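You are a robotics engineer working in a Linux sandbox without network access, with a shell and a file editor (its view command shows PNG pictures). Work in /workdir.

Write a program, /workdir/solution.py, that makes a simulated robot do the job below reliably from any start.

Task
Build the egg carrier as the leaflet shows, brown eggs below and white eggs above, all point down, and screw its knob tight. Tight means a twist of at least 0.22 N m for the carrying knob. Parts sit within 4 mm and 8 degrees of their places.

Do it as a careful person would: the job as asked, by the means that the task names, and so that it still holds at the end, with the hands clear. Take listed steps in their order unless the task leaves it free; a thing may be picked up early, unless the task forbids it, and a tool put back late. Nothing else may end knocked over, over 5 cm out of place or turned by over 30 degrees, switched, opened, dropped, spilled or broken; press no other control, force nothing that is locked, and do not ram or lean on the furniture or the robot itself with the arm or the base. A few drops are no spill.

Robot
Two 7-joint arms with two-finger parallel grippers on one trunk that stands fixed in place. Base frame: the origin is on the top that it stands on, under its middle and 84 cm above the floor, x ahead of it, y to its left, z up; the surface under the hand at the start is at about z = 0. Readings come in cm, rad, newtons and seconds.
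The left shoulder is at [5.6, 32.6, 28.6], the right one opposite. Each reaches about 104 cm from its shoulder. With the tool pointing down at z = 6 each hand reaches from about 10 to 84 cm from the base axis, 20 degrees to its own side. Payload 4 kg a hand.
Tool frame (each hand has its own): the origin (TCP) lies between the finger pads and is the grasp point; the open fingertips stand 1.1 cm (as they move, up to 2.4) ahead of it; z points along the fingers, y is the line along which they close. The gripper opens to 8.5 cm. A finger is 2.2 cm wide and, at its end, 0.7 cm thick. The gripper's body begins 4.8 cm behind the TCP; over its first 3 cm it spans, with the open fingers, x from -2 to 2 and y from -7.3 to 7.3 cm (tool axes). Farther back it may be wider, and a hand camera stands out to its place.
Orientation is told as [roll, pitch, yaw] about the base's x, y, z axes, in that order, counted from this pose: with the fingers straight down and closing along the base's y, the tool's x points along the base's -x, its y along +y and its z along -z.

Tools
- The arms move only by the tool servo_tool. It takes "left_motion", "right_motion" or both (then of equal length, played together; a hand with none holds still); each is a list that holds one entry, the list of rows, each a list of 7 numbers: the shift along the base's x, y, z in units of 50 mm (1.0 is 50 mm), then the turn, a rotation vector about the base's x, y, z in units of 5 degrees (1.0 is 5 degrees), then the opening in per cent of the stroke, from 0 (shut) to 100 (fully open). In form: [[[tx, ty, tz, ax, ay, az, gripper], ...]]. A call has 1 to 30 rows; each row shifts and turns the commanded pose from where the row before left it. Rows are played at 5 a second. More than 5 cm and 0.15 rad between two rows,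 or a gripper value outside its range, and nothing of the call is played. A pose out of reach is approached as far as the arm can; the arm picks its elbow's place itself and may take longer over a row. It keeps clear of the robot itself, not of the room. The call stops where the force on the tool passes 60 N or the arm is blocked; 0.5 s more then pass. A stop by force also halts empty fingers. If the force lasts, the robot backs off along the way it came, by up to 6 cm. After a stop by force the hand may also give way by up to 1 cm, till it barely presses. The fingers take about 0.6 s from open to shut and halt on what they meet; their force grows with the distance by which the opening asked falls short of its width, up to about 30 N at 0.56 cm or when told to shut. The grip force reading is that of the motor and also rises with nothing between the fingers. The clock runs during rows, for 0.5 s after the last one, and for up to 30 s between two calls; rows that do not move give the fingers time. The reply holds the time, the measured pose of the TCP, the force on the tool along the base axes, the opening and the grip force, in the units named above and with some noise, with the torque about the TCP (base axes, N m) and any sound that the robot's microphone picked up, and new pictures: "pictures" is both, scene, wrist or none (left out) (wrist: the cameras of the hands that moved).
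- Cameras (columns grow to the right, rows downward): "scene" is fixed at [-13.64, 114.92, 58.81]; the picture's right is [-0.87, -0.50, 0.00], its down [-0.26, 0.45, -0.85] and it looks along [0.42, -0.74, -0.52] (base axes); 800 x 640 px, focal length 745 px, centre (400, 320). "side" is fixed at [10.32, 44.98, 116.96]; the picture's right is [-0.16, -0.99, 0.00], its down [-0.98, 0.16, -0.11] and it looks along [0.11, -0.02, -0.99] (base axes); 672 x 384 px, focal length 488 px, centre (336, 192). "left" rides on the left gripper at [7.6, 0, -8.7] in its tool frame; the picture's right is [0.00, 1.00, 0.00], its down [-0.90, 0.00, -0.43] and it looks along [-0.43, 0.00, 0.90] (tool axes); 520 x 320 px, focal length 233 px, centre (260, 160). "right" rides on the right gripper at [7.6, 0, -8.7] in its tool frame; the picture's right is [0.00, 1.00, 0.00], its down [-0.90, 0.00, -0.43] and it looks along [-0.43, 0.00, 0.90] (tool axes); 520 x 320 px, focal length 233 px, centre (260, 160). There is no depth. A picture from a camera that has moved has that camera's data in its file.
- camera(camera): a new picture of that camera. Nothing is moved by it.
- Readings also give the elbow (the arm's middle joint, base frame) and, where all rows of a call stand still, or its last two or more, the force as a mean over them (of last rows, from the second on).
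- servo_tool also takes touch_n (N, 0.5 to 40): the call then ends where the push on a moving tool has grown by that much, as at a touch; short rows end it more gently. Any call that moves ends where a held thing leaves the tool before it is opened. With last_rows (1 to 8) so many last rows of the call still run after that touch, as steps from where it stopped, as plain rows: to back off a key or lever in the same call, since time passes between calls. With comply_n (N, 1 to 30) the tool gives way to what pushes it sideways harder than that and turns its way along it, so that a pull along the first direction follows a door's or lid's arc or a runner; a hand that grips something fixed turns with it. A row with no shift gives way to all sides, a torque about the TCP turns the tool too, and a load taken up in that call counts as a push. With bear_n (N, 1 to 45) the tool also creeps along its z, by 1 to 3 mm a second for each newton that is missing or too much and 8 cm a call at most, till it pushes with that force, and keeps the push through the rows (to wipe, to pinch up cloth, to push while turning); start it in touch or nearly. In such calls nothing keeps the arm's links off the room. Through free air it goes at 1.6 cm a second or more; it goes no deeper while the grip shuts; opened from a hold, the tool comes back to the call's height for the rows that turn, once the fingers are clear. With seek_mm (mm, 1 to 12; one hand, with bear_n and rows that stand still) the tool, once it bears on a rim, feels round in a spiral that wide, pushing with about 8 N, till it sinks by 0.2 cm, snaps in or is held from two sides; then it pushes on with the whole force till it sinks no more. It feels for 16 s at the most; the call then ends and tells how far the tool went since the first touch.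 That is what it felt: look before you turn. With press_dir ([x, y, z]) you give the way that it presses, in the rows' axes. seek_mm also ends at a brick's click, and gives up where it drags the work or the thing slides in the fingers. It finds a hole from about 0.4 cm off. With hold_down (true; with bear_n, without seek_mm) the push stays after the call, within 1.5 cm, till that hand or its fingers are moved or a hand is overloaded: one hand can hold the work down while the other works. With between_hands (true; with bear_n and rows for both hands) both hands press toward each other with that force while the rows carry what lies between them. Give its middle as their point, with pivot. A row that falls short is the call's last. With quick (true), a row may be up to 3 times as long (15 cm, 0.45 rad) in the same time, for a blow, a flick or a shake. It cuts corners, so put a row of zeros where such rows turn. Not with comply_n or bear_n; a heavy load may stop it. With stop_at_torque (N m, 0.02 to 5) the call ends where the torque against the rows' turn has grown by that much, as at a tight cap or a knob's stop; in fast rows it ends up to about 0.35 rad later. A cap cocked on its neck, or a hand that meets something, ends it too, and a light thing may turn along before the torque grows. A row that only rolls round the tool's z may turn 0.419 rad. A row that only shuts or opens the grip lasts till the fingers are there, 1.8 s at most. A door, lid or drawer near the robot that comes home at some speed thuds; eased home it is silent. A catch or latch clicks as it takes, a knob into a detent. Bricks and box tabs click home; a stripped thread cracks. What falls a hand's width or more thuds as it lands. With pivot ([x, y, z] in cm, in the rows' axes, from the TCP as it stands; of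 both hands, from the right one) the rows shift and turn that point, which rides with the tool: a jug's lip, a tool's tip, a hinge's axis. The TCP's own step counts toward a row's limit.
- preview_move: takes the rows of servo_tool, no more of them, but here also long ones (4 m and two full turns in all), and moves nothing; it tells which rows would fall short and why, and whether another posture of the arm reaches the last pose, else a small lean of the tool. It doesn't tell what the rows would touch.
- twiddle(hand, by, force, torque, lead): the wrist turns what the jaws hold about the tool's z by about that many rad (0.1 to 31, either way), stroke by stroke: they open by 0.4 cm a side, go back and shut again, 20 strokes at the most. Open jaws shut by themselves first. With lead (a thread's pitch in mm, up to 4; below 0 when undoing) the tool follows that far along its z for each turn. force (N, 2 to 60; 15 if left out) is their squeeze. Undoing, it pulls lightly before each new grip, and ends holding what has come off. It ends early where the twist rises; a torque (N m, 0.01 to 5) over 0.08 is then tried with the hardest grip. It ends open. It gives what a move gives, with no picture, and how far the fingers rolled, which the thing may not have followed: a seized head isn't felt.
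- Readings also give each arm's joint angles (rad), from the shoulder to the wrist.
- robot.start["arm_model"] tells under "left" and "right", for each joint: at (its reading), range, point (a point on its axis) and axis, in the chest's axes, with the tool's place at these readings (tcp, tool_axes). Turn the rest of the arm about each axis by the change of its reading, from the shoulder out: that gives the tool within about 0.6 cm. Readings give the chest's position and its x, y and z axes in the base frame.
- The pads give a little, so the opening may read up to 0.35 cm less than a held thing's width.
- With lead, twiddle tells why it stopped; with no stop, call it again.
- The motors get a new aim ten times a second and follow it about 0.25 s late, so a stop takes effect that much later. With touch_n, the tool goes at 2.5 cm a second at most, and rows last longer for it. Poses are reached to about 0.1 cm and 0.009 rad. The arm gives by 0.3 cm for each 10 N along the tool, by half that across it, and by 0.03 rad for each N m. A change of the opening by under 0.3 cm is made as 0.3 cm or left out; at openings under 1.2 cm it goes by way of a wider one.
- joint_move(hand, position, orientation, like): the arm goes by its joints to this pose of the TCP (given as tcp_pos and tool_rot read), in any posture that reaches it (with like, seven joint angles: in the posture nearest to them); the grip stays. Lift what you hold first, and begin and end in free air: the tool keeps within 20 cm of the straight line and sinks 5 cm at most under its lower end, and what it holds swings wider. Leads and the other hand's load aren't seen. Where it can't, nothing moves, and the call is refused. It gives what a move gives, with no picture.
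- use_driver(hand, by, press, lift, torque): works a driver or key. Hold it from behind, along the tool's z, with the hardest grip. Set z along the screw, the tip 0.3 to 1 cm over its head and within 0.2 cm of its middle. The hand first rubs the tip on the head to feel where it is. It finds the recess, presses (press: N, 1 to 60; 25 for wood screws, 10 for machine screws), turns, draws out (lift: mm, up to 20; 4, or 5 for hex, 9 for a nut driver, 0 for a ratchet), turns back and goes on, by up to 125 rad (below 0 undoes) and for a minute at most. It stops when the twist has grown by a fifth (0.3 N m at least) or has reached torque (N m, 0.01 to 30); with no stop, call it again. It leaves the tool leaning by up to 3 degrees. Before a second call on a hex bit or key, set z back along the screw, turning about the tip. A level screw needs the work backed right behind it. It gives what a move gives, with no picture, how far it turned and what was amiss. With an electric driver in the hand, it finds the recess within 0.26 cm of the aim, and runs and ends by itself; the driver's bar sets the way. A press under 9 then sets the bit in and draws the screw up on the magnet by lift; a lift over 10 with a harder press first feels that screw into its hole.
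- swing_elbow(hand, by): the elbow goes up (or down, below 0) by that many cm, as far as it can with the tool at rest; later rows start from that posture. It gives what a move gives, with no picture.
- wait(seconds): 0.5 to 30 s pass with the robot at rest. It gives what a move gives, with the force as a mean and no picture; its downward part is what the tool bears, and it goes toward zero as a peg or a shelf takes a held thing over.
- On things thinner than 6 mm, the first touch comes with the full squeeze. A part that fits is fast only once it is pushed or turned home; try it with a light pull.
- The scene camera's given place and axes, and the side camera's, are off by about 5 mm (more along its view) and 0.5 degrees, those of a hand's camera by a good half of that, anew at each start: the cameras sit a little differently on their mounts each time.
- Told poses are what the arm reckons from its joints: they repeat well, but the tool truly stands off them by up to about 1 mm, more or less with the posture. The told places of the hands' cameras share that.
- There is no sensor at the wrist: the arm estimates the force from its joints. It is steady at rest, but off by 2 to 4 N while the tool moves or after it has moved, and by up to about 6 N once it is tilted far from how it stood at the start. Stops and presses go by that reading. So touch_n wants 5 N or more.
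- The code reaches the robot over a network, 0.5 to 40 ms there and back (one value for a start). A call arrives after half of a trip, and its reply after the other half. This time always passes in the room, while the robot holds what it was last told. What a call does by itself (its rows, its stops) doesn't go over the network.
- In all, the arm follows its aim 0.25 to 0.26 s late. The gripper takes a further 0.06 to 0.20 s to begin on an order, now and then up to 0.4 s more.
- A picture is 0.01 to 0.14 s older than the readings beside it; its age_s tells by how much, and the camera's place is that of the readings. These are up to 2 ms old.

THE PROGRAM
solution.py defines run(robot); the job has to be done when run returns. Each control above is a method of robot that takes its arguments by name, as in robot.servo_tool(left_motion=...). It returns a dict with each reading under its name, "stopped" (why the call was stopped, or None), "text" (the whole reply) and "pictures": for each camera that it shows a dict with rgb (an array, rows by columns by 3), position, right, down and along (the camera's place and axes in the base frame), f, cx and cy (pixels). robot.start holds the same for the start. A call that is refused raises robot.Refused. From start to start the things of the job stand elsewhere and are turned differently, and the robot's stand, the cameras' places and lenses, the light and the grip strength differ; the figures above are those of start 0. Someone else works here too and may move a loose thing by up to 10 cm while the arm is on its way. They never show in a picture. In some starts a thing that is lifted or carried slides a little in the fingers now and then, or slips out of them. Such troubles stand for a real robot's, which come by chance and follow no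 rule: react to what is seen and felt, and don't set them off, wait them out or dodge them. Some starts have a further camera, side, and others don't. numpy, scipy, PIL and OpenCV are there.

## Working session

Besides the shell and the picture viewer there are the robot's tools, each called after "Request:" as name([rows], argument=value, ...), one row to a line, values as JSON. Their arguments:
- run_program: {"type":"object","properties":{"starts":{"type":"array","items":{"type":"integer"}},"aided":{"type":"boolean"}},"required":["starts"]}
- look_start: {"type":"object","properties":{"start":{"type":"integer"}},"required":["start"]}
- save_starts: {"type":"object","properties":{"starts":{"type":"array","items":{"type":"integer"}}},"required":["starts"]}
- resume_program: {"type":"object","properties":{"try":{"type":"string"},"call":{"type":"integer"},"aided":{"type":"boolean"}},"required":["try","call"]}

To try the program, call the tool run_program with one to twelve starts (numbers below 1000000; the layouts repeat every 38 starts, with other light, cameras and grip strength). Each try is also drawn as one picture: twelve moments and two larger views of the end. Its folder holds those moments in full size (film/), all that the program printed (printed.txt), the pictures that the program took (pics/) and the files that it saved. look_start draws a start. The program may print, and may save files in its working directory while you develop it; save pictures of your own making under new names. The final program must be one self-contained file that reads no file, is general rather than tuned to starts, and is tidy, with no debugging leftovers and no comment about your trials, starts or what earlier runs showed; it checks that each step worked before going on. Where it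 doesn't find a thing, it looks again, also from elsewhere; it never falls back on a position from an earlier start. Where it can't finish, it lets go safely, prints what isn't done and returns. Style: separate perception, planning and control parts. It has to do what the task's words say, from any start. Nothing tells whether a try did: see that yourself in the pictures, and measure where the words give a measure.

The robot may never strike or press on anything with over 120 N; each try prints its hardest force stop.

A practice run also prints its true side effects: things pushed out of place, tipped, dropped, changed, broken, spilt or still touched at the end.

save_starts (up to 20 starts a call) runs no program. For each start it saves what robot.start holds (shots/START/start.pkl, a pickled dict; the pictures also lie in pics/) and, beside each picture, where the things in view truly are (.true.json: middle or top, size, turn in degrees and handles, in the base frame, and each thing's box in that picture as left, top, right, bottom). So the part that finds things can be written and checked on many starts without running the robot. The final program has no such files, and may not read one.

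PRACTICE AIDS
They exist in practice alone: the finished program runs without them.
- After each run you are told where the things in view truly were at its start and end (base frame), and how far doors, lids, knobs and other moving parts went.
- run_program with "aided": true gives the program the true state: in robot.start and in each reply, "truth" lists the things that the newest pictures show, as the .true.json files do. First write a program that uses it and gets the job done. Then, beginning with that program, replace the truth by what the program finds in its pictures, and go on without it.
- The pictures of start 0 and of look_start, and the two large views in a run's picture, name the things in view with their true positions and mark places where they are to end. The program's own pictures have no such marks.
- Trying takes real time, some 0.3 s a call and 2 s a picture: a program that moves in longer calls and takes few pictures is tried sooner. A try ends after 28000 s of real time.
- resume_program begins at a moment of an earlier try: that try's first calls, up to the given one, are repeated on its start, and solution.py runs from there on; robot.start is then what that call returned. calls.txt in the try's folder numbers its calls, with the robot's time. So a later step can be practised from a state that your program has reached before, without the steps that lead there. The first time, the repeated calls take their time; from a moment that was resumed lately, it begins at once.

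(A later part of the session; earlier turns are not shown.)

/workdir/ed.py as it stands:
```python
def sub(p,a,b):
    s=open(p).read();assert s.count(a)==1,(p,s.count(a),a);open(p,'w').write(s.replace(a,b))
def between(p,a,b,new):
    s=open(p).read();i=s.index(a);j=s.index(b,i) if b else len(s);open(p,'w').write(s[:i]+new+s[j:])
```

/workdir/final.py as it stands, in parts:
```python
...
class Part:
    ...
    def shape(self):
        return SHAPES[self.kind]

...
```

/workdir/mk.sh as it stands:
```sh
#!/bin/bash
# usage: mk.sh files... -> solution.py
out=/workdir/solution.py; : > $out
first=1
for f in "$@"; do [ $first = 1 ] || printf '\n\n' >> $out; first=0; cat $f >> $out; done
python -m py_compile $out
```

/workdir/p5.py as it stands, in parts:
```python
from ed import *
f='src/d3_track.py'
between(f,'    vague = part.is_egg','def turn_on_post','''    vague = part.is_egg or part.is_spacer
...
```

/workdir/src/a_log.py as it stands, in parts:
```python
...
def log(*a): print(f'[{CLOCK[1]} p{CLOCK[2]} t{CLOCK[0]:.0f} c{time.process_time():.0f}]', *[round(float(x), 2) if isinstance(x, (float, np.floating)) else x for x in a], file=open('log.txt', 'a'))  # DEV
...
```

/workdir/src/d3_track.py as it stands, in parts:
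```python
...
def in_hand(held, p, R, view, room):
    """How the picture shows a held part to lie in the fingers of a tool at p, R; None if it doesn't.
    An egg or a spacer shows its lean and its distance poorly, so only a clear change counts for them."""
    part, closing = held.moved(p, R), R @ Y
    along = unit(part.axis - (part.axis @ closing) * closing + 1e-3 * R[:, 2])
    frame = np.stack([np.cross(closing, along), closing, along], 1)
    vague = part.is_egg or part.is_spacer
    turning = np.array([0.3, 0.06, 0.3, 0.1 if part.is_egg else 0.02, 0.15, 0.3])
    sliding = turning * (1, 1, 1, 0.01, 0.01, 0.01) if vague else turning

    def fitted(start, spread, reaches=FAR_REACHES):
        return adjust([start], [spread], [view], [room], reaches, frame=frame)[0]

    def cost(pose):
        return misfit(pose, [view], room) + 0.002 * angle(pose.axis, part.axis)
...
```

```bash
cd /workdir && python - <<'EOF'
import json
for s in map(json.loads,open('runs/024_start205/snaps.txt')):
    if 97<=s['n']<=104: print(s['n'],s['call'],[t for t in s['truth'] if 'lid' in t[0]])
EOF
grep -n "PLACE knob" -A45 runs/024_start205/log.txt | cut -c1-200; grep -n "in hole" runs/024_start196/log.txt | cut -c1-170; python eggs.py 024_start196 2>/dev/null
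```

```text
97 518 []
98 524 []
99 527 []
100 535 []
101 543 []
102 550 []
103 555 []
104 558 []
301:[575 p107 t946 c106] == PLACE knob [27.   51.56 22.01]
302-[575 p107 t946 c109]   options [3.04]
303-[575 p107 t946 c109]   take knob [36.26 -4.41  3.2 ] lean 0.0 4 to goal
304-[583 p108 t961 c109]   locate knob [36.15 -4.45  3.2 ] lean 0.0 moved [-0.1  -0.04 -0.  ] presence 0.86
305-[586 p109 t966 c109]   locate knob [36.17 -4.46  3.2 ] lean 0.0 moved [-0.06 -0.03 -0.  ] presence 0.66
306-[587 p109 t968 c109]   gripped 3.59 tool lean 22.52 q [-1.61 -1.24 -1.66  2.07 -1.7   1.45  1.87]
307-[594 p110 t979 c109]   in hand knob [27.07 51.6  24.62] lean 6.8 slid [ 0.24  0.03 -0.43] [-0.53 -6.76 -5.65] presence 0.79 misfit 0.34 0.34
308-[594 p110 t979 c109]   taken as seen
309-[594 p110 t979 c109]   stand 0.69
310-[597 p111 t982 c110]   in hand knob [26.98 51.7  23.74] lean 5.4 slid [-0.09  0.03  0.45] [-0.16  5.54  1.88] presence 0.73 misfit 0.25 0.39
311-[597 p111 t982 c110]   taken as seen
312-[597 p111 t982 c110]   stand 0.65
313-[600 p112 t984 c110]   in hand knob [27.   51.46 24.63] lean 5.9 slid [ 0.07  0.02 -0.47] [ 0.03 -5.86  0.65] presence 0.75 misfit 0.35 0.35
314-[600 p112 t984 c110]   taken as seen
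315-[600 p112 t984 c110]   stand 0.66
316-[603 p113 t987 c110]   in hand knob [26.95 51.76 23.66] lean 6.0 slid [-0.07 -0.    0.47] [ 0.1   5.9  -1.37] presence 0.75 misfit 0.24 0.37
317-[603 p113 t987 c110]   taken as seen
318-[603 p113 t987 c111]   stand 0.63
319-[603 p113 t987 c111]   hover tool lean 23.68 q [-2.17 -0.89 -1.04  2.2  -0.53  1.04 -0.47]
320-[606 p114 t990 c111]   built knob [27.02 51.61 22.14] lean 2.3 off [ 0.02  0.05 -0.  ] presence 0.74 1
321-[607 p114 t991 c111]     arm [27.01 51.23 24.27] [0.03 0.09 0.93] F [-1.0, -0.6, 1.6] T [-0.05 -0.26 -0.06] w 3.59 | stopped in row 4 touch, as far along as the tool got 
322-[608 p114 t993 c111]     arm [27.   51.23 24.27] [0.02 0.09 0.93] F [0.7, 1.3, 0.7] T [-0.06 -0.26 -0.05] w 3.59 | stopped in row 5 touch, as far along as the tool got 
323-[608 p114 t993 c111]   seated 0.13 tool off plan [0.02 0.09 0.13]
324-[611 p115 t995 c111]   built knob [27.03 51.61 22.12] lean 1.9 off [0.04 0.05 0.11] presence 0.73 1
325-[614 p116 t998 c111]   locate knob [27.02 51.61 22.02] lean 0.7 moved [0.03 0.05 0.01] presence 0.67
326-[617 p117 t1002 c111]   locate knob [27.02 51.62 22.04] lean 0.5 moved [0.02 0.04 0.03] presence 0.68
327-[618 p117 t1003 c111]   gripped 3.56 tool lean 0.17 q [-2.64 -0.56 -1.31  2.04 -0.56  1.3  -0.56]
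328-[619 p117 t1004 c111]     arm [26.98 51.52 24.34] [-0.02 -0.05  0.32] F [-0.4, 0.7, 0.3] T [-0.24 -0.01  0.02] w 3.56 | stopped in row 3 touch, as far along as the tool got 
329-[620 p117 t1006 c111]     arm [26.97 51.53 24.34] [-0.03 -0.04  0.32] F [-0.7, 0.0, 0.4] T [-0.17 -0.08  0.02] w 3.56 | stopped in row 3 touch, as far along as the tool got 
330-[620 p117 t1006 c111]   knob on [-0.03 -0.03  2.33]
331-[621 p117 t1055 c111]     arm [26.98 51.58 24.14] None F [-1.5, -0.9, 0.3] T [ 0.13 -0.14 -0.17] w 5.21 | None fingers rolled: 12.497 strokes: 5
332-[622 p117 t1116 c111]     arm [26.98 51.49 24.07] None F [-2.2, -2.2, -1.2] T [ 0.34 -0.33 -0.1 ] w 5.21 | None fingers rolled: 12.497 strokes: 5
333-[623 p117 t1176 c111]     arm [26.98 51.54 23.89] None F [-0.9, 0.2, -1.2] T [-0.2  -0.07  0.  ] w 5.29 | None fingers rolled: 12.497 strokes: 5
334-[624 p117 t1200 c111]     arm [26.99 51.59 23.9 ] None F [0.1, 0.6, 0.9] T [-0.17  0.09 -0.31] w 5.16 | the twist at the wrist rose to the torque asked for fingers rolled: 1.082 strokes: 3
335-[626 p118 t1202 c111]   built knob [26.97 51.59 21.27] lean 1.4 off [-0.02  0.04  0.  ] presence 0.76 1
336-[635 p120 t1216 c112]   built short spacer [27.   51.56  3.47] lean 0.0 (err [-0.    0.16 -0.13] true 0) off [0. 0. 0.] presence 0.5 3
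337-[635 p120 t1216 c112]   built plate [27.   51.54  5.62] lean 0.5 yaw 30.6 (err [-0.    0.14 -0.08] true 0 yaw 30.0) off [ 0.   -0.01  0.05] presence 0.83 3
338-[635 p120 t1216 c112]   built brown egg [22.37 48.84  5.99] lean 0.8 (err [-0.03  0.04 -0.01] true 0) off [-0.06 -0.02 -0.03] presence 0.32 3
339-[635 p120 t1216 c112]   built brown egg [31.56 54.25  6.02] lean 0.0 (err [-0.04  0.15 -0.08] true 0) off [0. 0. 0.] presence 0.5 3
340-[635 p120 t1216 c112]   built brown egg [26.9  56.87  5.99] lean 1.1 (err [-0.1   0.17 -0.01] true 1) off [-0.04  0.02 -0.03] presence 0.61 3
341-[635 p120 t1216 c112]   built brown egg [27.05 46.26  6.02] lean 0.0 (err [0.05 0.16 0.02] true 1) off [0. 0. 0.] presence 0.5 3
342-[635 p120 t1216 c113]   built brown egg [22.38 54.16  6.02] lean 0.0 (err [-0.02  0.06 -0.08] true 1) off [0. 0. 0.] presence 0.5 3
343-[635 p120 t1216 c113]   built brown egg [31.61 48.95  6.02] lean 0.0 (err [0.01 0.15 0.02] true 0) off [0. 0. 0.] presence 0.5 3
344-[635 p120 t1216 c113]   built long spacer [27.   51.56  8.77] lean 0.0 (err [-0.    0.06 -0.13] true 0) off [0. 0. 0.] presence 0.5 3
345-[635 p120 t1216 c113]   built plate [27.01 51.6  12.  ] lean 0.5 yaw 29.4 (err [ 0.01  0.1  -0.1 ] true 0 yaw 29.0) off [0.01 0.05 0.03] presence 0.66 3
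346-[635 p120 t1216 c113]   built white egg [22.37 48.97 12.31] lean 2.0 (err [-0.03  0.07 -0.09] true 1) off [-0.03  0.05 -0.11] presence 0.87 3
134:[268 p48 t457 c59]   in hole brown egg [22.56 48.71  6.03] lean 1.2 (err [ 0.06 -0.09 -0.07] true 1) off [ 0.07 -0.05 -0.1 ] presence 0.82 4
135:[268 p48 t457 c59]   in hole brown egg [31.7  54.04  6.09] lean 1.9 (err [ 0.1  -0.06 -0.01] true 2) off [ 0.05 -0.04 -0.05] presence 0.81 4
136:[268 p48 t457 c59]   in hole brown egg [27.09 56.67  6.07] lean 3.4 (err [ 0.09 -0.03  0.07] true 0) off [ 0.03 -0.04 -0.06] presence 0.93 4
137:[268 p48 t457 c59]   in hole brown egg [27.13 46.05  5.96] lean 3.5 (err [ 0.03 -0.05 -0.04] true 2) off [ 0.05 -0.07 -0.18] presence 0.76 4
138:[268 p48 t457 c59]   in hole brown egg [22.55 54.02  6.12] lean 3.4 (err [ 0.05 -0.08  0.02] true 4) off [ 0.08 -0.03 -0.02] presence 0.93 4
139:[268 p48 t457 c59]   in hole brown egg [31.72 48.75  5.99] lean 1.6 (err [ 0.02 -0.05 -0.01] true 1) off [ 0.06 -0.03 -0.15] presence 0.77 4
270:[575 p101 t965 c109]   in hole white egg [22.57 48.63 12.42] lean 1.7 (err [ 0.07 -0.07  0.02] true 2) off [ 0.04 -0.06 -0.11] presence 0.78 4
271:[575 p101 t965 c109]   in hole white egg [31.64 54.1  12.52] lean 0.8 (err [ 0.04 -0.1   0.02] true 1) off [ 0.03 -0.05 -0.02] presence 0.87 4
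272:[575 p101 t965 c109]   in hole white egg [27.01 56.67 12.53] lean 0.7 (err [ 0.01 -0.03  0.03] true 0) off [ 0.03 -0.04 -0.01] presence 0.92 4
273:[575 p101 t965 c109]   in hole white egg [27.2  46.06 12.47] lean 2.0 (err [ 0.1  -0.04  0.07] true 2) off [ 0.03 -0.06 -0.06] presence 0.87 4
274:[575 p101 t965 c109]   in hole white egg [22.47 53.95 12.51] lean 0.5 (err [ 0.07 -0.05  0.01] true 1) off [ 0.04 -0.04 -0.02] presence 0.86 4
275:[575 p101 t965 c109]   in hole white egg [31.73 48.81 12.53] lean 1.8 (err [ 0.03 -0.09  0.03] true 1) off [ 0.03 -0.04 -0.  ] presence 0.85 4
024_start196 0>3>2 0>2>2 0>1>0 0>2>0 2>3>7 0>1>0 0>4>1 1>1>1 0>3>0 1>2>2 0>2>0 2>1>1
end tilts [5 3 3 0 0 0 0 1]
```

```bash
cd /workdir && cat > t46.py <<'EOF'
import json,glob,sys,re,numpy as np
for run in sorted(glob.glob('runs/'+sys.argv[1]+'*')):
    T={}
    for l in open(run+'/log.txt'):
        m=re.match(r'\[(\d+) p(\d+) t(\d+)',l)
        if m: T[int(m[2])]=int(m[3])
    ser={}
    for s in map(json.loads,open(run+'/snaps.txt')):
        for name,c,tilt,yaw in s['truth']:
            if 'egg' in name and 'tray' not in name and tilt is not None and (abs(c[2]-6.05)<.3 or abs(c[2]-12.45)<.3) and c[0]<34:
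                ser.setdefault((name,round(c[0]/3),round(c[1]/3),round(c[2]/3)),[]).append((T.get(s['n'],0),tilt))
    for k,v in ser.items():
        t=[x[1] for x in v]
        if len(v)>3 and max(t[1:])>=int(sys.argv[2]):
            out=[v[0]]+[b for a,b in zip(v,v[1:]) if a[1]!=b[1]]+[v[-1]]
            print(run[-3:],k,out)
EOF
python t46.py 024 4; grep -h "in hand knob" runs/02[34]*/log.txt | cut -c1-200 | head -50
```

```text
195 ('egg plate', 9, 17, 2) [(263, 0), (302, 4), (335, 4)]
195 ('brown egg', 11, 18, 2) [(342, 2), (366, 3), (395, 4), (397, 2), (919, 1), (947, 2), (1311, 1), (1326, 1)]
195 ('egg plate', 9, 17, 4) [(751, 0), (794, 4), (823, 4)]
195 ('white egg', 8, 16, 4) [(794, 4), (846, 2), (947, 0), (1310, 0)]
196 ('egg plate', 9, 17, 2) [(233, 1), (265, 4), (288, 4)]
196 ('brown egg', 8, 18, 2) [(410, 4), (563, 5), (648, 4), (741, 5), (771, 4), (926, 5), (1285, 7), (1298, 7)]
196 ('white egg', 9, 19, 4) [(706, 3), (733, 4), (741, 0), (771, 1), (926, 0), (1298, 0)]
201 ('egg plate', 9, 10, 2) [(259, 4), (287, 4)]
201 ('egg plate', 9, 10, 4) [(590, 4), (612, 4)]
201 ('white egg', 7, 11, 4) [(590, 4), (620, 0), (644, 3), (677, 0), (1100, 0)]
203 ('egg plate', 9, 17, 2) [(206, 1), (238, 4), (255, 4)]
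203 ('brown egg', 11, 16, 2) [(378, 4), (867, 4)]
203 ('egg plate', 9, 17, 4) [(500, 0), (544, 4), (575, 4)]
205 ('egg plate', 9, 17, 2) [(276, 4), (292, 4)]
205 ('brown egg', 7, 16, 2) [(300, 1), (324, 3), (350, 4), (385, 2), (1202, 0), (1216, 0)]
205 ('egg plate', 9, 17, 4) [(551, 1), (589, 4), (610, 4)]
205 ('white egg', 8, 16, 4) [(589, 3), (610, 4), (612, 0), (637, 3), (770, 0), (993, 0)]
205 ('white egg', 7, 18, 4) [(637, 4), (702, 2), (762, 2)]
206 ('egg plate', 9, 17, 2) [(210, 0), (246, 4), (273, 4)]
206 ('egg plate', 9, 17, 4) [(541, 0), (570, 4), (604, 4)]
206 ('white egg', 7, 18, 4) [(570, 4), (606, 1), (643, 3), (707, 1), (742, 1)]
208 ('egg plate', 9, 17, 2) [(368, 4), (389, 4)]
208 ('egg plate', 9, 17, 4) [(646, 0), (698, 4), (736, 4)]
212 ('egg plate', 9, 10, 2) [(223, 4), (250, 4)]
212 ('egg plate', 9, 10, 4) [(571, 1), (605, 4), (638, 4)]
214 ('egg plate', 9, 17, 2) [(206, 1), (246, 4), (261, 4)]
214 ('brown egg', 11, 18, 2) [(268, 3), (303, 4), (332, 3), (363, 2), (399, 3), (525, 4), (566, 3), (596, 4), (688, 3), (708, 4), (1108, 3), (1123, 3)]
214 ('brown egg', 7, 16, 2) [(303, 3), (363, 4), (391, 4)]
214 ('white egg', 8, 16, 4) [(566, 0), (596, 3), (618, 4), (650, 3), (1108, 2), (1123, 2)]
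214 ('white egg', 11, 16, 4) [(716, 3), (1108, 4), (1123, 4)]
218 ('egg plate', 9, 17, 2) [(230, 1), (269, 4), (292, 4)]
218 ('brown egg', 11, 16, 2) [(413, 4), (695, 3), (724, 4), (844, 3), (1092, 1), (1119, 1)]
220 ('egg plate', 9, 10, 2) [(205, 1), (236, 4), (265, 4)]
220 ('brown egg', 9, 12, 2) [(302, 3), (372, 4), (405, 3), (483, 4), (1119, 3), (1133, 3)]
220 ('brown egg', 7, 11, 2) [(302, 4), (372, 0), (405, 1), (820, 0), (1133, 0)]
220 ('egg plate', 9, 10, 4) [(520, 0), (558, 4), (586, 4)]
220 ('white egg', 7, 11, 4) [(558, 4), (645, 3), (673, 0), (705, 1), (734, 0), (1117, 0)]
220 ('white egg', 7, 10, 4) [(645, 5), (1119, 2), (1133, 2)]
223 ('egg plate', 9, 17, 2) [(291, 4), (305, 4)]
223 ('brown egg', 7, 16, 2) [(312, 2), (346, 4), (373, 2), (442, 1), (1137, 0), (1152, 0)]
223 ('egg plate', 9, 17, 4) [(565, 0), (608, 4), (631, 4)]
[743 p130 t1276 c117]   in hand knob [27.03 71.61 24.25] lean 0.7 slid [-0.01 -0.04  0.06] [-0.43 -0.31 -0.51] presence 0.65 misfit 0.26
[631 p117 t1050 c100]   in hand knob [27.15 51.83 23.94] lean 0.1 slid [-0.16  0.07  0.19] [-0.12 -0.12 -0.04] presence 0.67 misfit 0.29
[709 p124 t1192 c136]   in hand knob [26.99 31.55 24.19] lean 0.5 slid [-0.01 -0.01  0.05] [ 0.15 -0.5   0.28] presence 0.6 misfit 0.27
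[574 p102 t954 c92]   in hand knob [26.8  71.4  24.24] lean 1.8 slid [-0.08  0.03 -0.03] [-0.77  1.54  3.99] presence 0.56 misfit 0.32
[727 p135 t1210 c116]   in hand knob [27.09 51.48 24.18] lean 1.0 slid [ 0.06 -0.05  0.04] [ 0.57 -0.8   1.34] presence 0.7 misfit 0.22
[895 p166 t1450 c123]   in hand knob [27.12 61.34 24.22] lean 0.3 slid [-0.1   0.04  0.16] [ 0.28 -0.37  0.47] presence 0.72 misfit 0.3
[671 p127 t1121 c127]   in hand knob [27.   51.21 24.27] lean 2.1 slid [-0.19  0.01 -0.07] [-0.25 -2.1   1.48] presence 0.65 misfit 0.29
[653 p123 t1072 c112]   in hand knob [26.99 31.44 24.27] lean 0.6 slid [-0.07 -0.02  0.04] [ 0.36 -0.69  0.85] presence 0.74 misfit 0.25
[680 p127 t1126 c134]   in hand knob [26.97 41.75 24.19] lean 0.4 slid [-0.22  0.06  0.18] [-0.35 -0.32 -0.58] presence 0.65 misfit 0.27
[675 p126 t1165 c117]   in hand knob [26.91 51.51 24.32] lean 0.7 slid [ 0.03  0.02 -0.08] [-0.24 -0.47 -0.45] presence 0.65 misfit 0.28
[640 p118 t1088 c128]   in hand knob [26.91 51.24 24.33] lean 1.0 slid [-0.16 -0.03  0.05] [-0.4  -0.83 -1.14] presence 0.76 misfit 0.26 0.26
[643 p114 t1081 c125]   in hand knob [27.12 51.3  24.21] lean 0.1 slid [ 0.07 -0.07  0.07] [ 0.07  0.06 -0.03] presence 0.69 misfit 0.3 0.3
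[539 p101 t885 c95]   in hand knob [26.8  31.6  24.21] lean 0.5 slid [-0.07  0.05  0.08] [ 0.25 -0.32  0.3 ] presence 0.63 misfit 0.25 0.25
[594 p110 t979 c109]   in hand knob [27.07 51.6  24.62] lean 6.8 slid [ 0.24  0.03 -0.43] [-0.53 -6.76 -5.65] presence 0.79 misfit 0.34 0.34
[597 p111 t982 c110]   in hand knob [26.98 51.7  23.74] lean 5.4 slid [-0.09  0.03  0.45] [-0.16  5.54  1.88] presence 0.73 misfit 0.25 0.39
[600 p112 t984 c110]   in hand knob [27.   51.46 24.63] lean 5.9 slid [ 0.07  0.02 -0.47] [ 0.03 -5.86  0.65] presence 0.75 misfit 0.35 0.35
[603 p113 t987 c110]   in hand knob [26.95 51.76 23.66] lean 6.0 slid [-0.07 -0.    0.47] [ 0.1   5.9  -1.37] presence 0.75 misfit 0.24 0.37
[551 p99 t913 c102]   in hand knob [27.2  51.47 24.16] lean 0.7 slid [-0.16 -0.02  0.2 ] [-0.37  0.62  0.87] presence 0.73 misfit 0.24 0.24
[617 p108 t1074 c114]   in hand knob [26.89 51.72 24.2 ] lean 0.8 slid [-0.1   0.08  0.16] [ 0.57 -0.47  1.16] presence 0.63 misfit 0.36 0.36
[567 p104 t932 c102]   in hand knob [27.09 31.53 24.2 ] lean 0.4 slid [-0.03  0.05  0.15] [ 0.22 -0.25  0.29] presence 0.69 misfit 0.3 0.3
[539 p101 t885 c94]   in hand knob [27.25 51.7  24.23] lean 0.5 slid [-0.16 -0.09  0.14] [ 0.33 -0.55  0.8 ] presence 0.69 misfit 0.25 0.25
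[523 p99 t873 c98]   in hand knob [26.99 51.29 24.17] lean 1.0 slid [-0.33  0.05 -0.01] [-0.16 -1.05 -0.24] presence 0.79 misfit 0.29 0.29
[544 p99 t895 c97]   in hand knob [26.87 31.53 24.17] lean 0.5 slid [-0.04  0.05  0.11] [-0.48 -0.51 -0.83] presence 0.6 misfit 0.28 0.28
[555 p99 t914 c97]   in hand knob [26.99 51.65 24.22] lean 0.2 slid [-0.02 -0.03  0.05] [ 0.02 -0.22 -0.2 ] presence 0.46 misfit 0.45 0.47
```

```bash
cd /workdir && cat > t47.py <<'EOF'
import json,glob,re,numpy as np
np.set_printoptions(precision=2,suppress=True)
for run in sorted(glob.glob('runs/02[34]*')):
    try: L=open(run+'/log.txt').read().split('\n')
    except: continue
    S={s['n']:s for s in map(json.loads,open(run+'/snaps.txt'))}
    idx=[i for i,l in enumerate(L) if 'in hand knob' in l]
    if len(idx)!=1: continue
    l=L[idx[0]];n=int(re.search(r' p(\d+)',l)[1]);R=np.array(S[n]['R'])
    slid=np.array(re.search(r'slid \[([^\]]*)\]',l)[1].split(),float);tw=np.array(re.search(r'\] \[([^\]]*)\]',l)[1].split(),float)
    s=[x for x in L[idx[0]:] if 'seated' in x][0];off=np.array(re.search(r'plan \[([^\]]*)\]',s)[1].split(),float)
    seeks=sum('None F' in x for x in L[idx[0]:L.index(s)])
    print(run[-3:],'slid(base)',R@slid,'off plan',off,'seeks',seeks)
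EOF
python t47.py
```

```text
155 slid(base) [ 0.03  0.04 -0.05] off plan [-0.05  0.13 -0.06] seeks 0
160 slid(base) [ 0.04  0.21 -0.14] off plan [ 0.04 -0.12  0.04] seeks 1
171 slid(base) [ 0.    0.03 -0.04] off plan [-0.03  0.07 -0.06] seeks 0
173 slid(base) [-0.09 -0.01 -0.03] off plan [ 0.02  0.02 -0.07] seeks 0
175 slid(base) [ 0.02 -0.08 -0.03] off plan [0.04 0.03 0.04] seeks 0
178 slid(base) [ 0.08 -0.15 -0.09] off plan [ 0.14 -0.11 -0.09] seeks 0
179 slid(base) [ 0.03 -0.2  -0.03] off plan [ 0.04 -0.05 -0.07] seeks 0
187 slid(base) [ 0.05  0.05 -0.05] off plan [ 0.01  0.05 -0.08] seeks 0
188 slid(base) [-0.13  0.25 -0.08] off plan [-0.08  0.   -0.15] seeks 0
189 slid(base) [-0.   -0.06  0.06] off plan [0.08 0.   0.08] seeks 0
195 slid(base) [-0.06 -0.16  0.04] off plan [-0.01 -0.19 -0.01] seeks 1
196 slid(base) [ 0.04 -0.08 -0.08] off plan [ 0.05  0.04 -0.08] seeks 0
201 slid(base) [-0.07  0.08 -0.03] off plan [ 0.05 -0.02  0.  ] seeks 0
206 slid(base) [ 0.22 -0.04 -0.12] off plan [ 0.24  0.   -0.11] seeks 1
208 slid(base) [-0.12  0.14 -0.09] off plan [-0.05  0.1  -0.04] seeks 0
212 slid(base) [ 0.07 -0.07 -0.13] off plan [-0.   -0.02  0.41] seeks 0
214 slid(base) [ 0.07  0.21 -0.07] off plan [-0.06  0.1  -0.15] seeks 0
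218 slid(base) [ 0.02 -0.31 -0.12] off plan [-0.   -0.18 -0.02] seeks 1
220 slid(base) [-0.07  0.06 -0.09] off plan [-0.02  0.13 -0.1 ] seeks 1
223 slid(base) [ 0.02  0.04 -0.04] off plan [ 0.07  0.02 -0.06] seeks 0
```

```bash
cd /workdir && python - <<'EOF'
from ed import *
f='src/d3_track.py'
sub(f,"An egg or a spacer shows its lean and its distance poorly, so only a clear change counts for them.","A small part shows its lean and its distance poorly, so only a clear change counts for it.")
sub(f,"vague = part.is_egg or part.is_spacer","vague = not part.shape.hole_ring")
EOF
./mk.sh src/*.py; cat lint.py; python lint.py; awk 'length>120{print FILENAME": "FNR": "$0}' final.py; cat src/d2_find.py
```

```text
"""Builds final.py without the DEV lines, and lists names that are unused or undefined."""
import ast,glob,re,builtins,collections
parts=[]
for f in sorted(glob.glob('/workdir/src/*.py')):
    t=''.join(l.replace('#KEEP ','') for l in open(f) if not l.rstrip().endswith('# DEV'))
    if t.strip(): parts.append(t.rstrip()+'\n')
text='\n\n'.join(parts);open('/workdir/final.py','w').write(text);tree=ast.parse(text)
words=collections.Counter(re.findall(r'[A-Za-z_]\w*',text))
defs=set()
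for n in ast.walk(tree):
    if isinstance(n,(ast.FunctionDef,ast.ClassDef)): defs.add(n.name)
    elif isinstance(n,ast.Name) and isinstance(n.ctx,ast.Store): defs.add(n.id)
    elif isinstance(n,ast.arg): defs.add(n.arg)
    elif isinstance(n,ast.alias): defs.add(n.asname or n.name)
    elif isinstance(n,ast.ExceptHandler) and n.name: defs.add(n.name)
loads=collections.Counter([n.id for n in ast.walk(tree) if isinstance(n,ast.Name) and isinstance(n.ctx,ast.Load)]+[n.attr for n in ast.walk(tree) if isinstance(n,ast.Attribute) and isinstance(n.ctx,ast.Load)])
attrs={n.attr for n in ast.walk(tree) if isinstance(n,ast.Attribute) and isinstance(n.ctx,ast.Store)}
print('unused',sorted(d for d in defs|attrs if not loads[d] and not d.startswith('__') and d not in('_','run')))
print('undefined',sorted({n.id for n in ast.walk(tree) if isinstance(n,ast.Name) and isinstance(n.ctx,ast.Load)}-defs-set(dir(builtins))))
for fn in ast.walk(tree):
    if isinstance(fn,ast.FunctionDef):
        st={n.id for n in ast.walk(fn) if isinstance(n,ast.Name) and isinstance(n.ctx,ast.Store)}|{a.arg for a in fn.args.args}
        ld={n.id for n in ast.walk(fn) if isinstance(n,ast.Name) and isinstance(n.ctx,ast.Load)}
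        if st-ld-{'_','self'}: print('  local unused',fn.name,st-ld-{'_','self'})
L=text.split('\n');print(len(L),'lines; over 120:',sum(len(l)>120 for l in L),'max',max(map(len,L)))
unused []
undefined []
  local unused adjust {'mount'}
  local unused in_holes {'goal'}
  local unused _rate_hand {'n'}
2404 lines; over 120: 26 max 138
final.py: 161:     "knob": Shape(((0.45, -1.5), (0.45, -1.8), (0.95, -1.8), (0.95, -0.3), (1.8, 0.0), (1.8, 1.4), (1.4, 1.8), (0, 1.8)),
final.py: 659:         points = unit(normals * (1, 1, 0)) * np.interp(normals[..., 2:], rise, r) + np.interp(normals[..., 2:], rise, z) * UP
final.py: 776:         points, normals, shown = (a[np.arange(len(first))[:, None], order] for a in (points @ R.T, normals @ R.T, shown))
final.py: 880:                 J[:, first:first + 6] = -np.hstack([pull @ view.axes, np.cross(trace.points - view.eye, pull) @ view.axes])
final.py: 1000:         free = part = min((fit(egg, FREE_SPREAD, views, room, reaches) for egg in ends), key=lambda egg: misfit(egg, views, room))
final.py: 1025:             places = np.vstack([spots[spots[:, 2] <= MAT_TOP], world.holes() + (EGG_SEAT - SHAPES[kind].half_height) * UP])
final.py: 1048:     found = [fit(guess, spread, views, room, FAR_REACHES) for guess in islice(likely_places(kind, views, room, spots, 0.5), 3)]
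final.py: 1066:     starts = [settled(part, world, 5) or (part, FREE_SPREAD) if part in world.loose else (part, fixed) for part in parts]
final.py: 1322:         drawn = chain.track(q + rng.normal(0, 0.15, (n, 7)), p + back, turn(rng.normal(0, 0.12, (n, 3))) @ R, steps=4)[0]
final.py: 1339:                 split = joint_distance(before, way[i]) / (joint_distance(before, way[i]) + joint_distance(way[i], after))
final.py: 1398:     worth *= np.minimum(1.25 * distance / length(sight), 1) * np.clip(np.minimum(slope / 36, 1 + (steepest - slope) / 45), 0, 1)
final.py: 1442:     tilt, phase = grid(np.arange(-60, 61, 7.5) if holed else np.arange(-span, span, 7.5), (0, 15, 30, 45) if holed else (0,))
final.py: 1448:         aside, height = grid(np.linspace(-0.66, 0.66, 9 if fine else 5), np.arange(high + 0.1, max(low, -0.2), -0.165 if fine else -0.33))
final.py: 1516:         self.costs = grips.cost[..., None] + np.where(lean < STEEPEST + 10 * (1 - self.reserve), steepness, np.inf)[:, None]
final.py: 1529:                 gap[index] = np.minimum(gap[index], space.hand_gap(self.p[index] + lift * UP, self.R[t, s], balls, ample))
final.py: 1535:         index, q = self.chain.postures(p + self.rise * UP, R, swivels=(-95, -75, -50, -25, 0, 25, 50, 75, 95), slack=0.06)
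final.py: 1631:         far, under_shelf = length((spots - self.chain.base)[:, :2]), np.maximum((spots - world.kitchen.origin)[:, 0] - 5, 0)
final.py: 1635:             if len(chosen) < 3 and (not chosen or free[k] > 2.5) and all(length(spots[k] - spot) > 14 for spot in chosen):
final.py: 1714:         there = bool(aim) and not self.stopped and length(self.p - aim[0]) < 0.4 and length(turn_between(self.R, aim[1])) < 0.04
final.py: 1906:         points = np.vstack([part.p + (min(part.shape.radius, 5) + 0.3) * sides * (1, 1, 0) + part.drop() * sides * UP for part in parts])
final.py: 1940:             finds += [(support(tray, [view], Obstacles([])), tray) for view in views for tray in [find_tray(view)] if tray]
final.py: 2137:         if self.scout.drop_stale([other for other in world.loose if other is not part and length(other.p - part.p) < 11], [view]):
final.py: 2191:                 world.turn_round_post(tier + [target, goal], turn_on_post(tier, [view], [rig.room(part) for part in tier]))
final.py: 2192:             grasp = planned.following(arm.held.moved(planned.p, planned.R), goal, with_holes=bool(target.shape.hole_ring))
final.py: 2216:             if min(gap[0], space.hand_gap(pose[0][None], pose[1][None], hand_body(arm.width))[0]) < 0.4 or slack[0] < 0.03:
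final.py: 2390:         for step in (self.handler.withdraw, lambda: rig.arm.held and self.handler.put_aside(), lambda: rig.rest(rig.arm)):
# =============================================================================
# Perception: finding and measuring the parts
# =============================================================================

FREE_SPREAD = np.array([0.8, 0.8, 0.3, 0.3, 0.3, 0.3])
RESTING_SPREAD = np.array([0.6, 0.6, 0.02, 0.003, 0.003, 0.3])
FAR_REACHES, NEAR_REACHES = (0.9, 0.6, 0.4, 0.25, 0.15), (0.3, 0.15, 0.1)
SEARCH_GROUPS = (      # the kinds, largest first; the pitch of the search; the support that leaves no doubt
    (("plate", "lid"), 0.7, 0.5),
    (("brown egg", "white egg"), 0.5, 0.45),
    (("knob", "long spacer", "short spacer"), 0.4, 0.55),
)


def patch(middle, reach, pitch):
    """A level square of points."""
    x, y = grid(*[np.arange(-reach, reach + 1e-6, pitch)] * 2)
    return middle + np.stack([x, y, 0 * x], 1)


def resting_turns(kind):
    """The orientations in which a kind of part may rest, as finely as the search needs them."""
    if kind in ("tray", "stand"):
        return [np.eye(3)]
    if SHAPES[kind].hole_ring:
        return list(spin(np.arange(0, 60, 12)))
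    leans = {"knob": ((90, 10), (180, 1)), "long spacer": ((90, 16), (50, 12))}.get(kind, ((90, 12),))
    turns = [spin(360 * k / n) @ turn(np.radians(lean) * Y) for lean, n in leans for k in range(n)]
    return [np.eye(3)] + [R for R in turns if kind == "knob" or R[:, 2] @ (0.01, 1, 3) > 0]


def likely_places(kind, views, room, spots, tolerance):
    """Yields the parts, resting on the spots, whose outlines the views show best within the tolerance."""
    shape = SHAPES[kind]
    size = max(shape.radius, 0.75 * shape.half_height) if shape.radius < 3 else 0.6 * shape.radius
    middles = spots + (2.2 if kind in ("tray", "stand") else min(1.5, shape.half_height)) * UP
    seen = np.array([view.sees(middles, room) for view in views])
    hinted = kind == "tray" or np.array([view.hints(kind, middles, size) for view in views])
    keep = (seen & hinted).sum(0) >= np.maximum(0.45 * seen.sum(0), 1)
    spots, seen, turns = spots[keep], seen[:, keep], np.array(resting_turns(kind))
    centres = np.array([spots + Part(kind, UP, R).drop() * UP for R in turns])
    tallies = np.zeros((2, len(turns), len(spots), 6))
    for view, rows in zip(views, seen):
        for k, R in enumerate(turns if rows.any() else ()):
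            trace = view.traces(kind, centres[k, rows], R, 0.4 + 0.16 * shape.radius)
            tallies[:, k, rows] += tally(view, kind, trace, np.clip(tolerance * np.median(trace.scale), 1, 8))
    score = all_round(tallies)
    while score.size and score.max() > 0.28:
        k, best = np.unravel_index(np.argmax(score), score.shape)
        yield Part(kind, centres[k, best], turns[k])
        alike = (np.abs(turns[:, :, 2] @ turns[k, :, 2]) > 0.75) | (shape.radius > 2)
        score[np.ix_(alike, length(spots - spots[best]) < 0.7 * shape.radius + 0.5)] = 0


def fit(part, spread, views, room, reaches):
    return adjust([part], [spread], views, [room], reaches)[0]


def misfit(part, views, room):
    """From 0 to 1: how far the edges in the pictures lie off the part's outline."""
    traces = [(view, trace) for view in views for trace in [view.trace(part, room)] if len(trace.points)]
    if not traces:
        return 1.0
    miss, weight = np.hstack([view.edges(part.kind, trace, 2.5) for view, trace in traces])
    return 1 - np.mean(weight / (1 + (miss / 0.8) ** 2))


def settled(part, world, leeway=10):
    """The part in the resting pose next to its own, and how far it may be off that; None if none is near."""
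    axis = part.axis
    if part.is_egg:
        seats = world.holes() + EGG_SEAT * UP
        seat = seats[np.argmin(length(seats - part.p))]
        if length(seat - part.p) < 1.0:
            spread = np.array([0.15, 0.15, 0.05, 0.3, 0.3, 0.3])
            upright = Part(part.kind, part.p * (1, 1, 0) + seat * UP)
            return (upright, spread * (1, 1, 1, 0.03, 0.03, 1)) if part.lean < 1.5 * leeway else (part, spread)
    if min(part.lean, 180 - part.lean) < leeway:
        axis = UP * np.sign(axis[2])
    elif not part.is_egg:
        if abs(part.lean - 90) > leeway:
            return None
        axis = unit(axis * (1, 1, 0))
    rested = Part(part.kind, part.p.copy(), upright_to(axis) @ upright_to(part.axis).T @ part.R)
    levels = [world.floor(part.p, reach) + rested.drop() for reach in (-0.5, 0, part.shape.radius)]
    rested.p[2] = min(levels, key=lambda level: abs(level - part.p[2]))
    if abs(rested.p[2] - part.p[2]) > min(0.06 * leeway, 0.6):
        return None
    rolls = part.is_egg and abs(axis[2]) < 1
    return rested, np.array([0.6, 0.6, 0.08, 0.2, 0.2, 0.2]) if rolls else RESTING_SPREAD


def measure(part, views, room, world, reaches=FAR_REACHES):
    """The pose, near the given one, that fits the views best; a resting pose if it fits nearly as well as any."""
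    free = fit(part, FREE_SPREAD, views, room, reaches)
    if part.is_egg and free.lean > 30:
        ends = free, Part(part.kind, free.p, free.R @ upright_to(-UP))
        free = part = min((fit(egg, FREE_SPREAD, views, room, reaches) for egg in ends), key=lambda egg: misfit(egg, views, room))
    rests = [fit(*rest, views, room, rounds) for start, rounds in ((part, reaches), (free, NEAR_REACHES))
             for rest in [settled(start, world, 18)] if rest]
    return min([free] + rests, key=lambda pose: misfit(pose, views, room) + 0.06 * (pose is free))


def overlap(a, b):
    """How deep two parts reach into each other."""
    balls = np.vstack([a.balls(), [*a.p, 0.5]])
    return -Obstacles(b.solids()).clearance(balls[None, :, :3], balls[:, 3])[0]


def detect(group, views, world, area=None, lenience=0.0):
    """Looks for the group's missing parts in the views, on the spots of the area (a middle and a
    radius), and adds them to the world.  Returns the finds that remain in doubt, the likeliest first."""
    kinds, pitch, sure = group
    room, spots, doubts = world.room(), world.spots(pitch, area), []
    spots = spots[room.clearance(spots[:, None] + 1.3 * UP, np.zeros(1)) > 0.5]

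    def apart(part):
        return all(overlap(part, other) < 0.5 for other in world.parts() if other is not world.tray)

    for kind in kinds:
        places = spots.copy()
        if kind.endswith("egg"):
            places = np.vstack([spots[spots[:, 2] <= MAT_TOP], world.holes() + (EGG_SEAT - SHAPES[kind].half_height) * UP])
        elif SHAPES[kind].hole_ring:
            places[:, 2] = world.floor(spots, 3.0)
        guesses = filter(apart, likely_places(kind, views, room, places, 0.6 * pitch))
        for _ in range(world.missing(kind) + 6):
            guess = world.missing(kind) and next(guesses, None)
            if guess:
                part = measure(guess, views, world.room(), world)
                score = support(part, views, world.room())
                if score > sure + 0.1 and apart(part):
                    world.loose.append(part)
                else:
                    doubts.append((score, part))
    remaining = []
    for score, part in sorted(doubts, key=lambda doubt: -doubt[0]):
        if world.missing(part.kind) and apart(part) and score > 0.3:
            (world.loose if support(part, views, world.room()) > sure - lenience else remaining).append(part)
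    return [part for part in remaining if world.missing(part.kind) and apart(part)]


def best_place(kind, views, room, spots):
    """The tray or the stand on one of the spots, or None."""
    spread = RESTING_SPREAD * (3, 3, 1, 1, 1, 0.01)
    found = [fit(guess, spread, views, room, FAR_REACHES) for guess in islice(likely_places(kind, views, room, spots, 0.5), 3)]
    return max(found, key=lambda part: support(part, views, room), default=None)


def find_tray(view):
    """The egg tray, which is the largest orange thing in a picture of the counter, or None."""
    orange = cv2.morphologyEx(view.colour("tray").astype(np.uint8), cv2.MORPH_OPEN, np.ones((5, 5), np.uint8))
    if orange.sum() < 500:
        return None
    ray = view.axes @ [*(np.median(np.argwhere(orange), 0)[::-1] - view.centre) / view.f, 1]
    middle = view.eye + ray * (MAT_TOP + TRAY_HALF[2] - view.eye[2]) / ray[2]
    return best_place("tray", [view], Obstacles([]), patch(middle - TRAY_HALF[2] * UP, 11, 0.7))


def calibrate(world, views, reaches):
    """Fits the cameras' mounts and all parts at once, with the parts that rest on something kept on it."""
    parts = [part for part in world.parts() if part not in world.built]
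    fixed = RESTING_SPREAD * (1, 1, 1, 0.3, 0.3, 0.03)
    starts = [settled(part, world, 5) or (part, FREE_SPREAD) if part in world.loose else (part, fixed) for part in parts]
    mounts = list({id(view.mount): view.mount for view in views}.values())
    fitted = adjust(*zip(*starts), views, [world.room(part) for part in parts], reaches, mounts)
    for part, pose in zip(parts, fitted):
        part.take_pose(pose)
    world.kitchen = Kitchen(world.tray)
```

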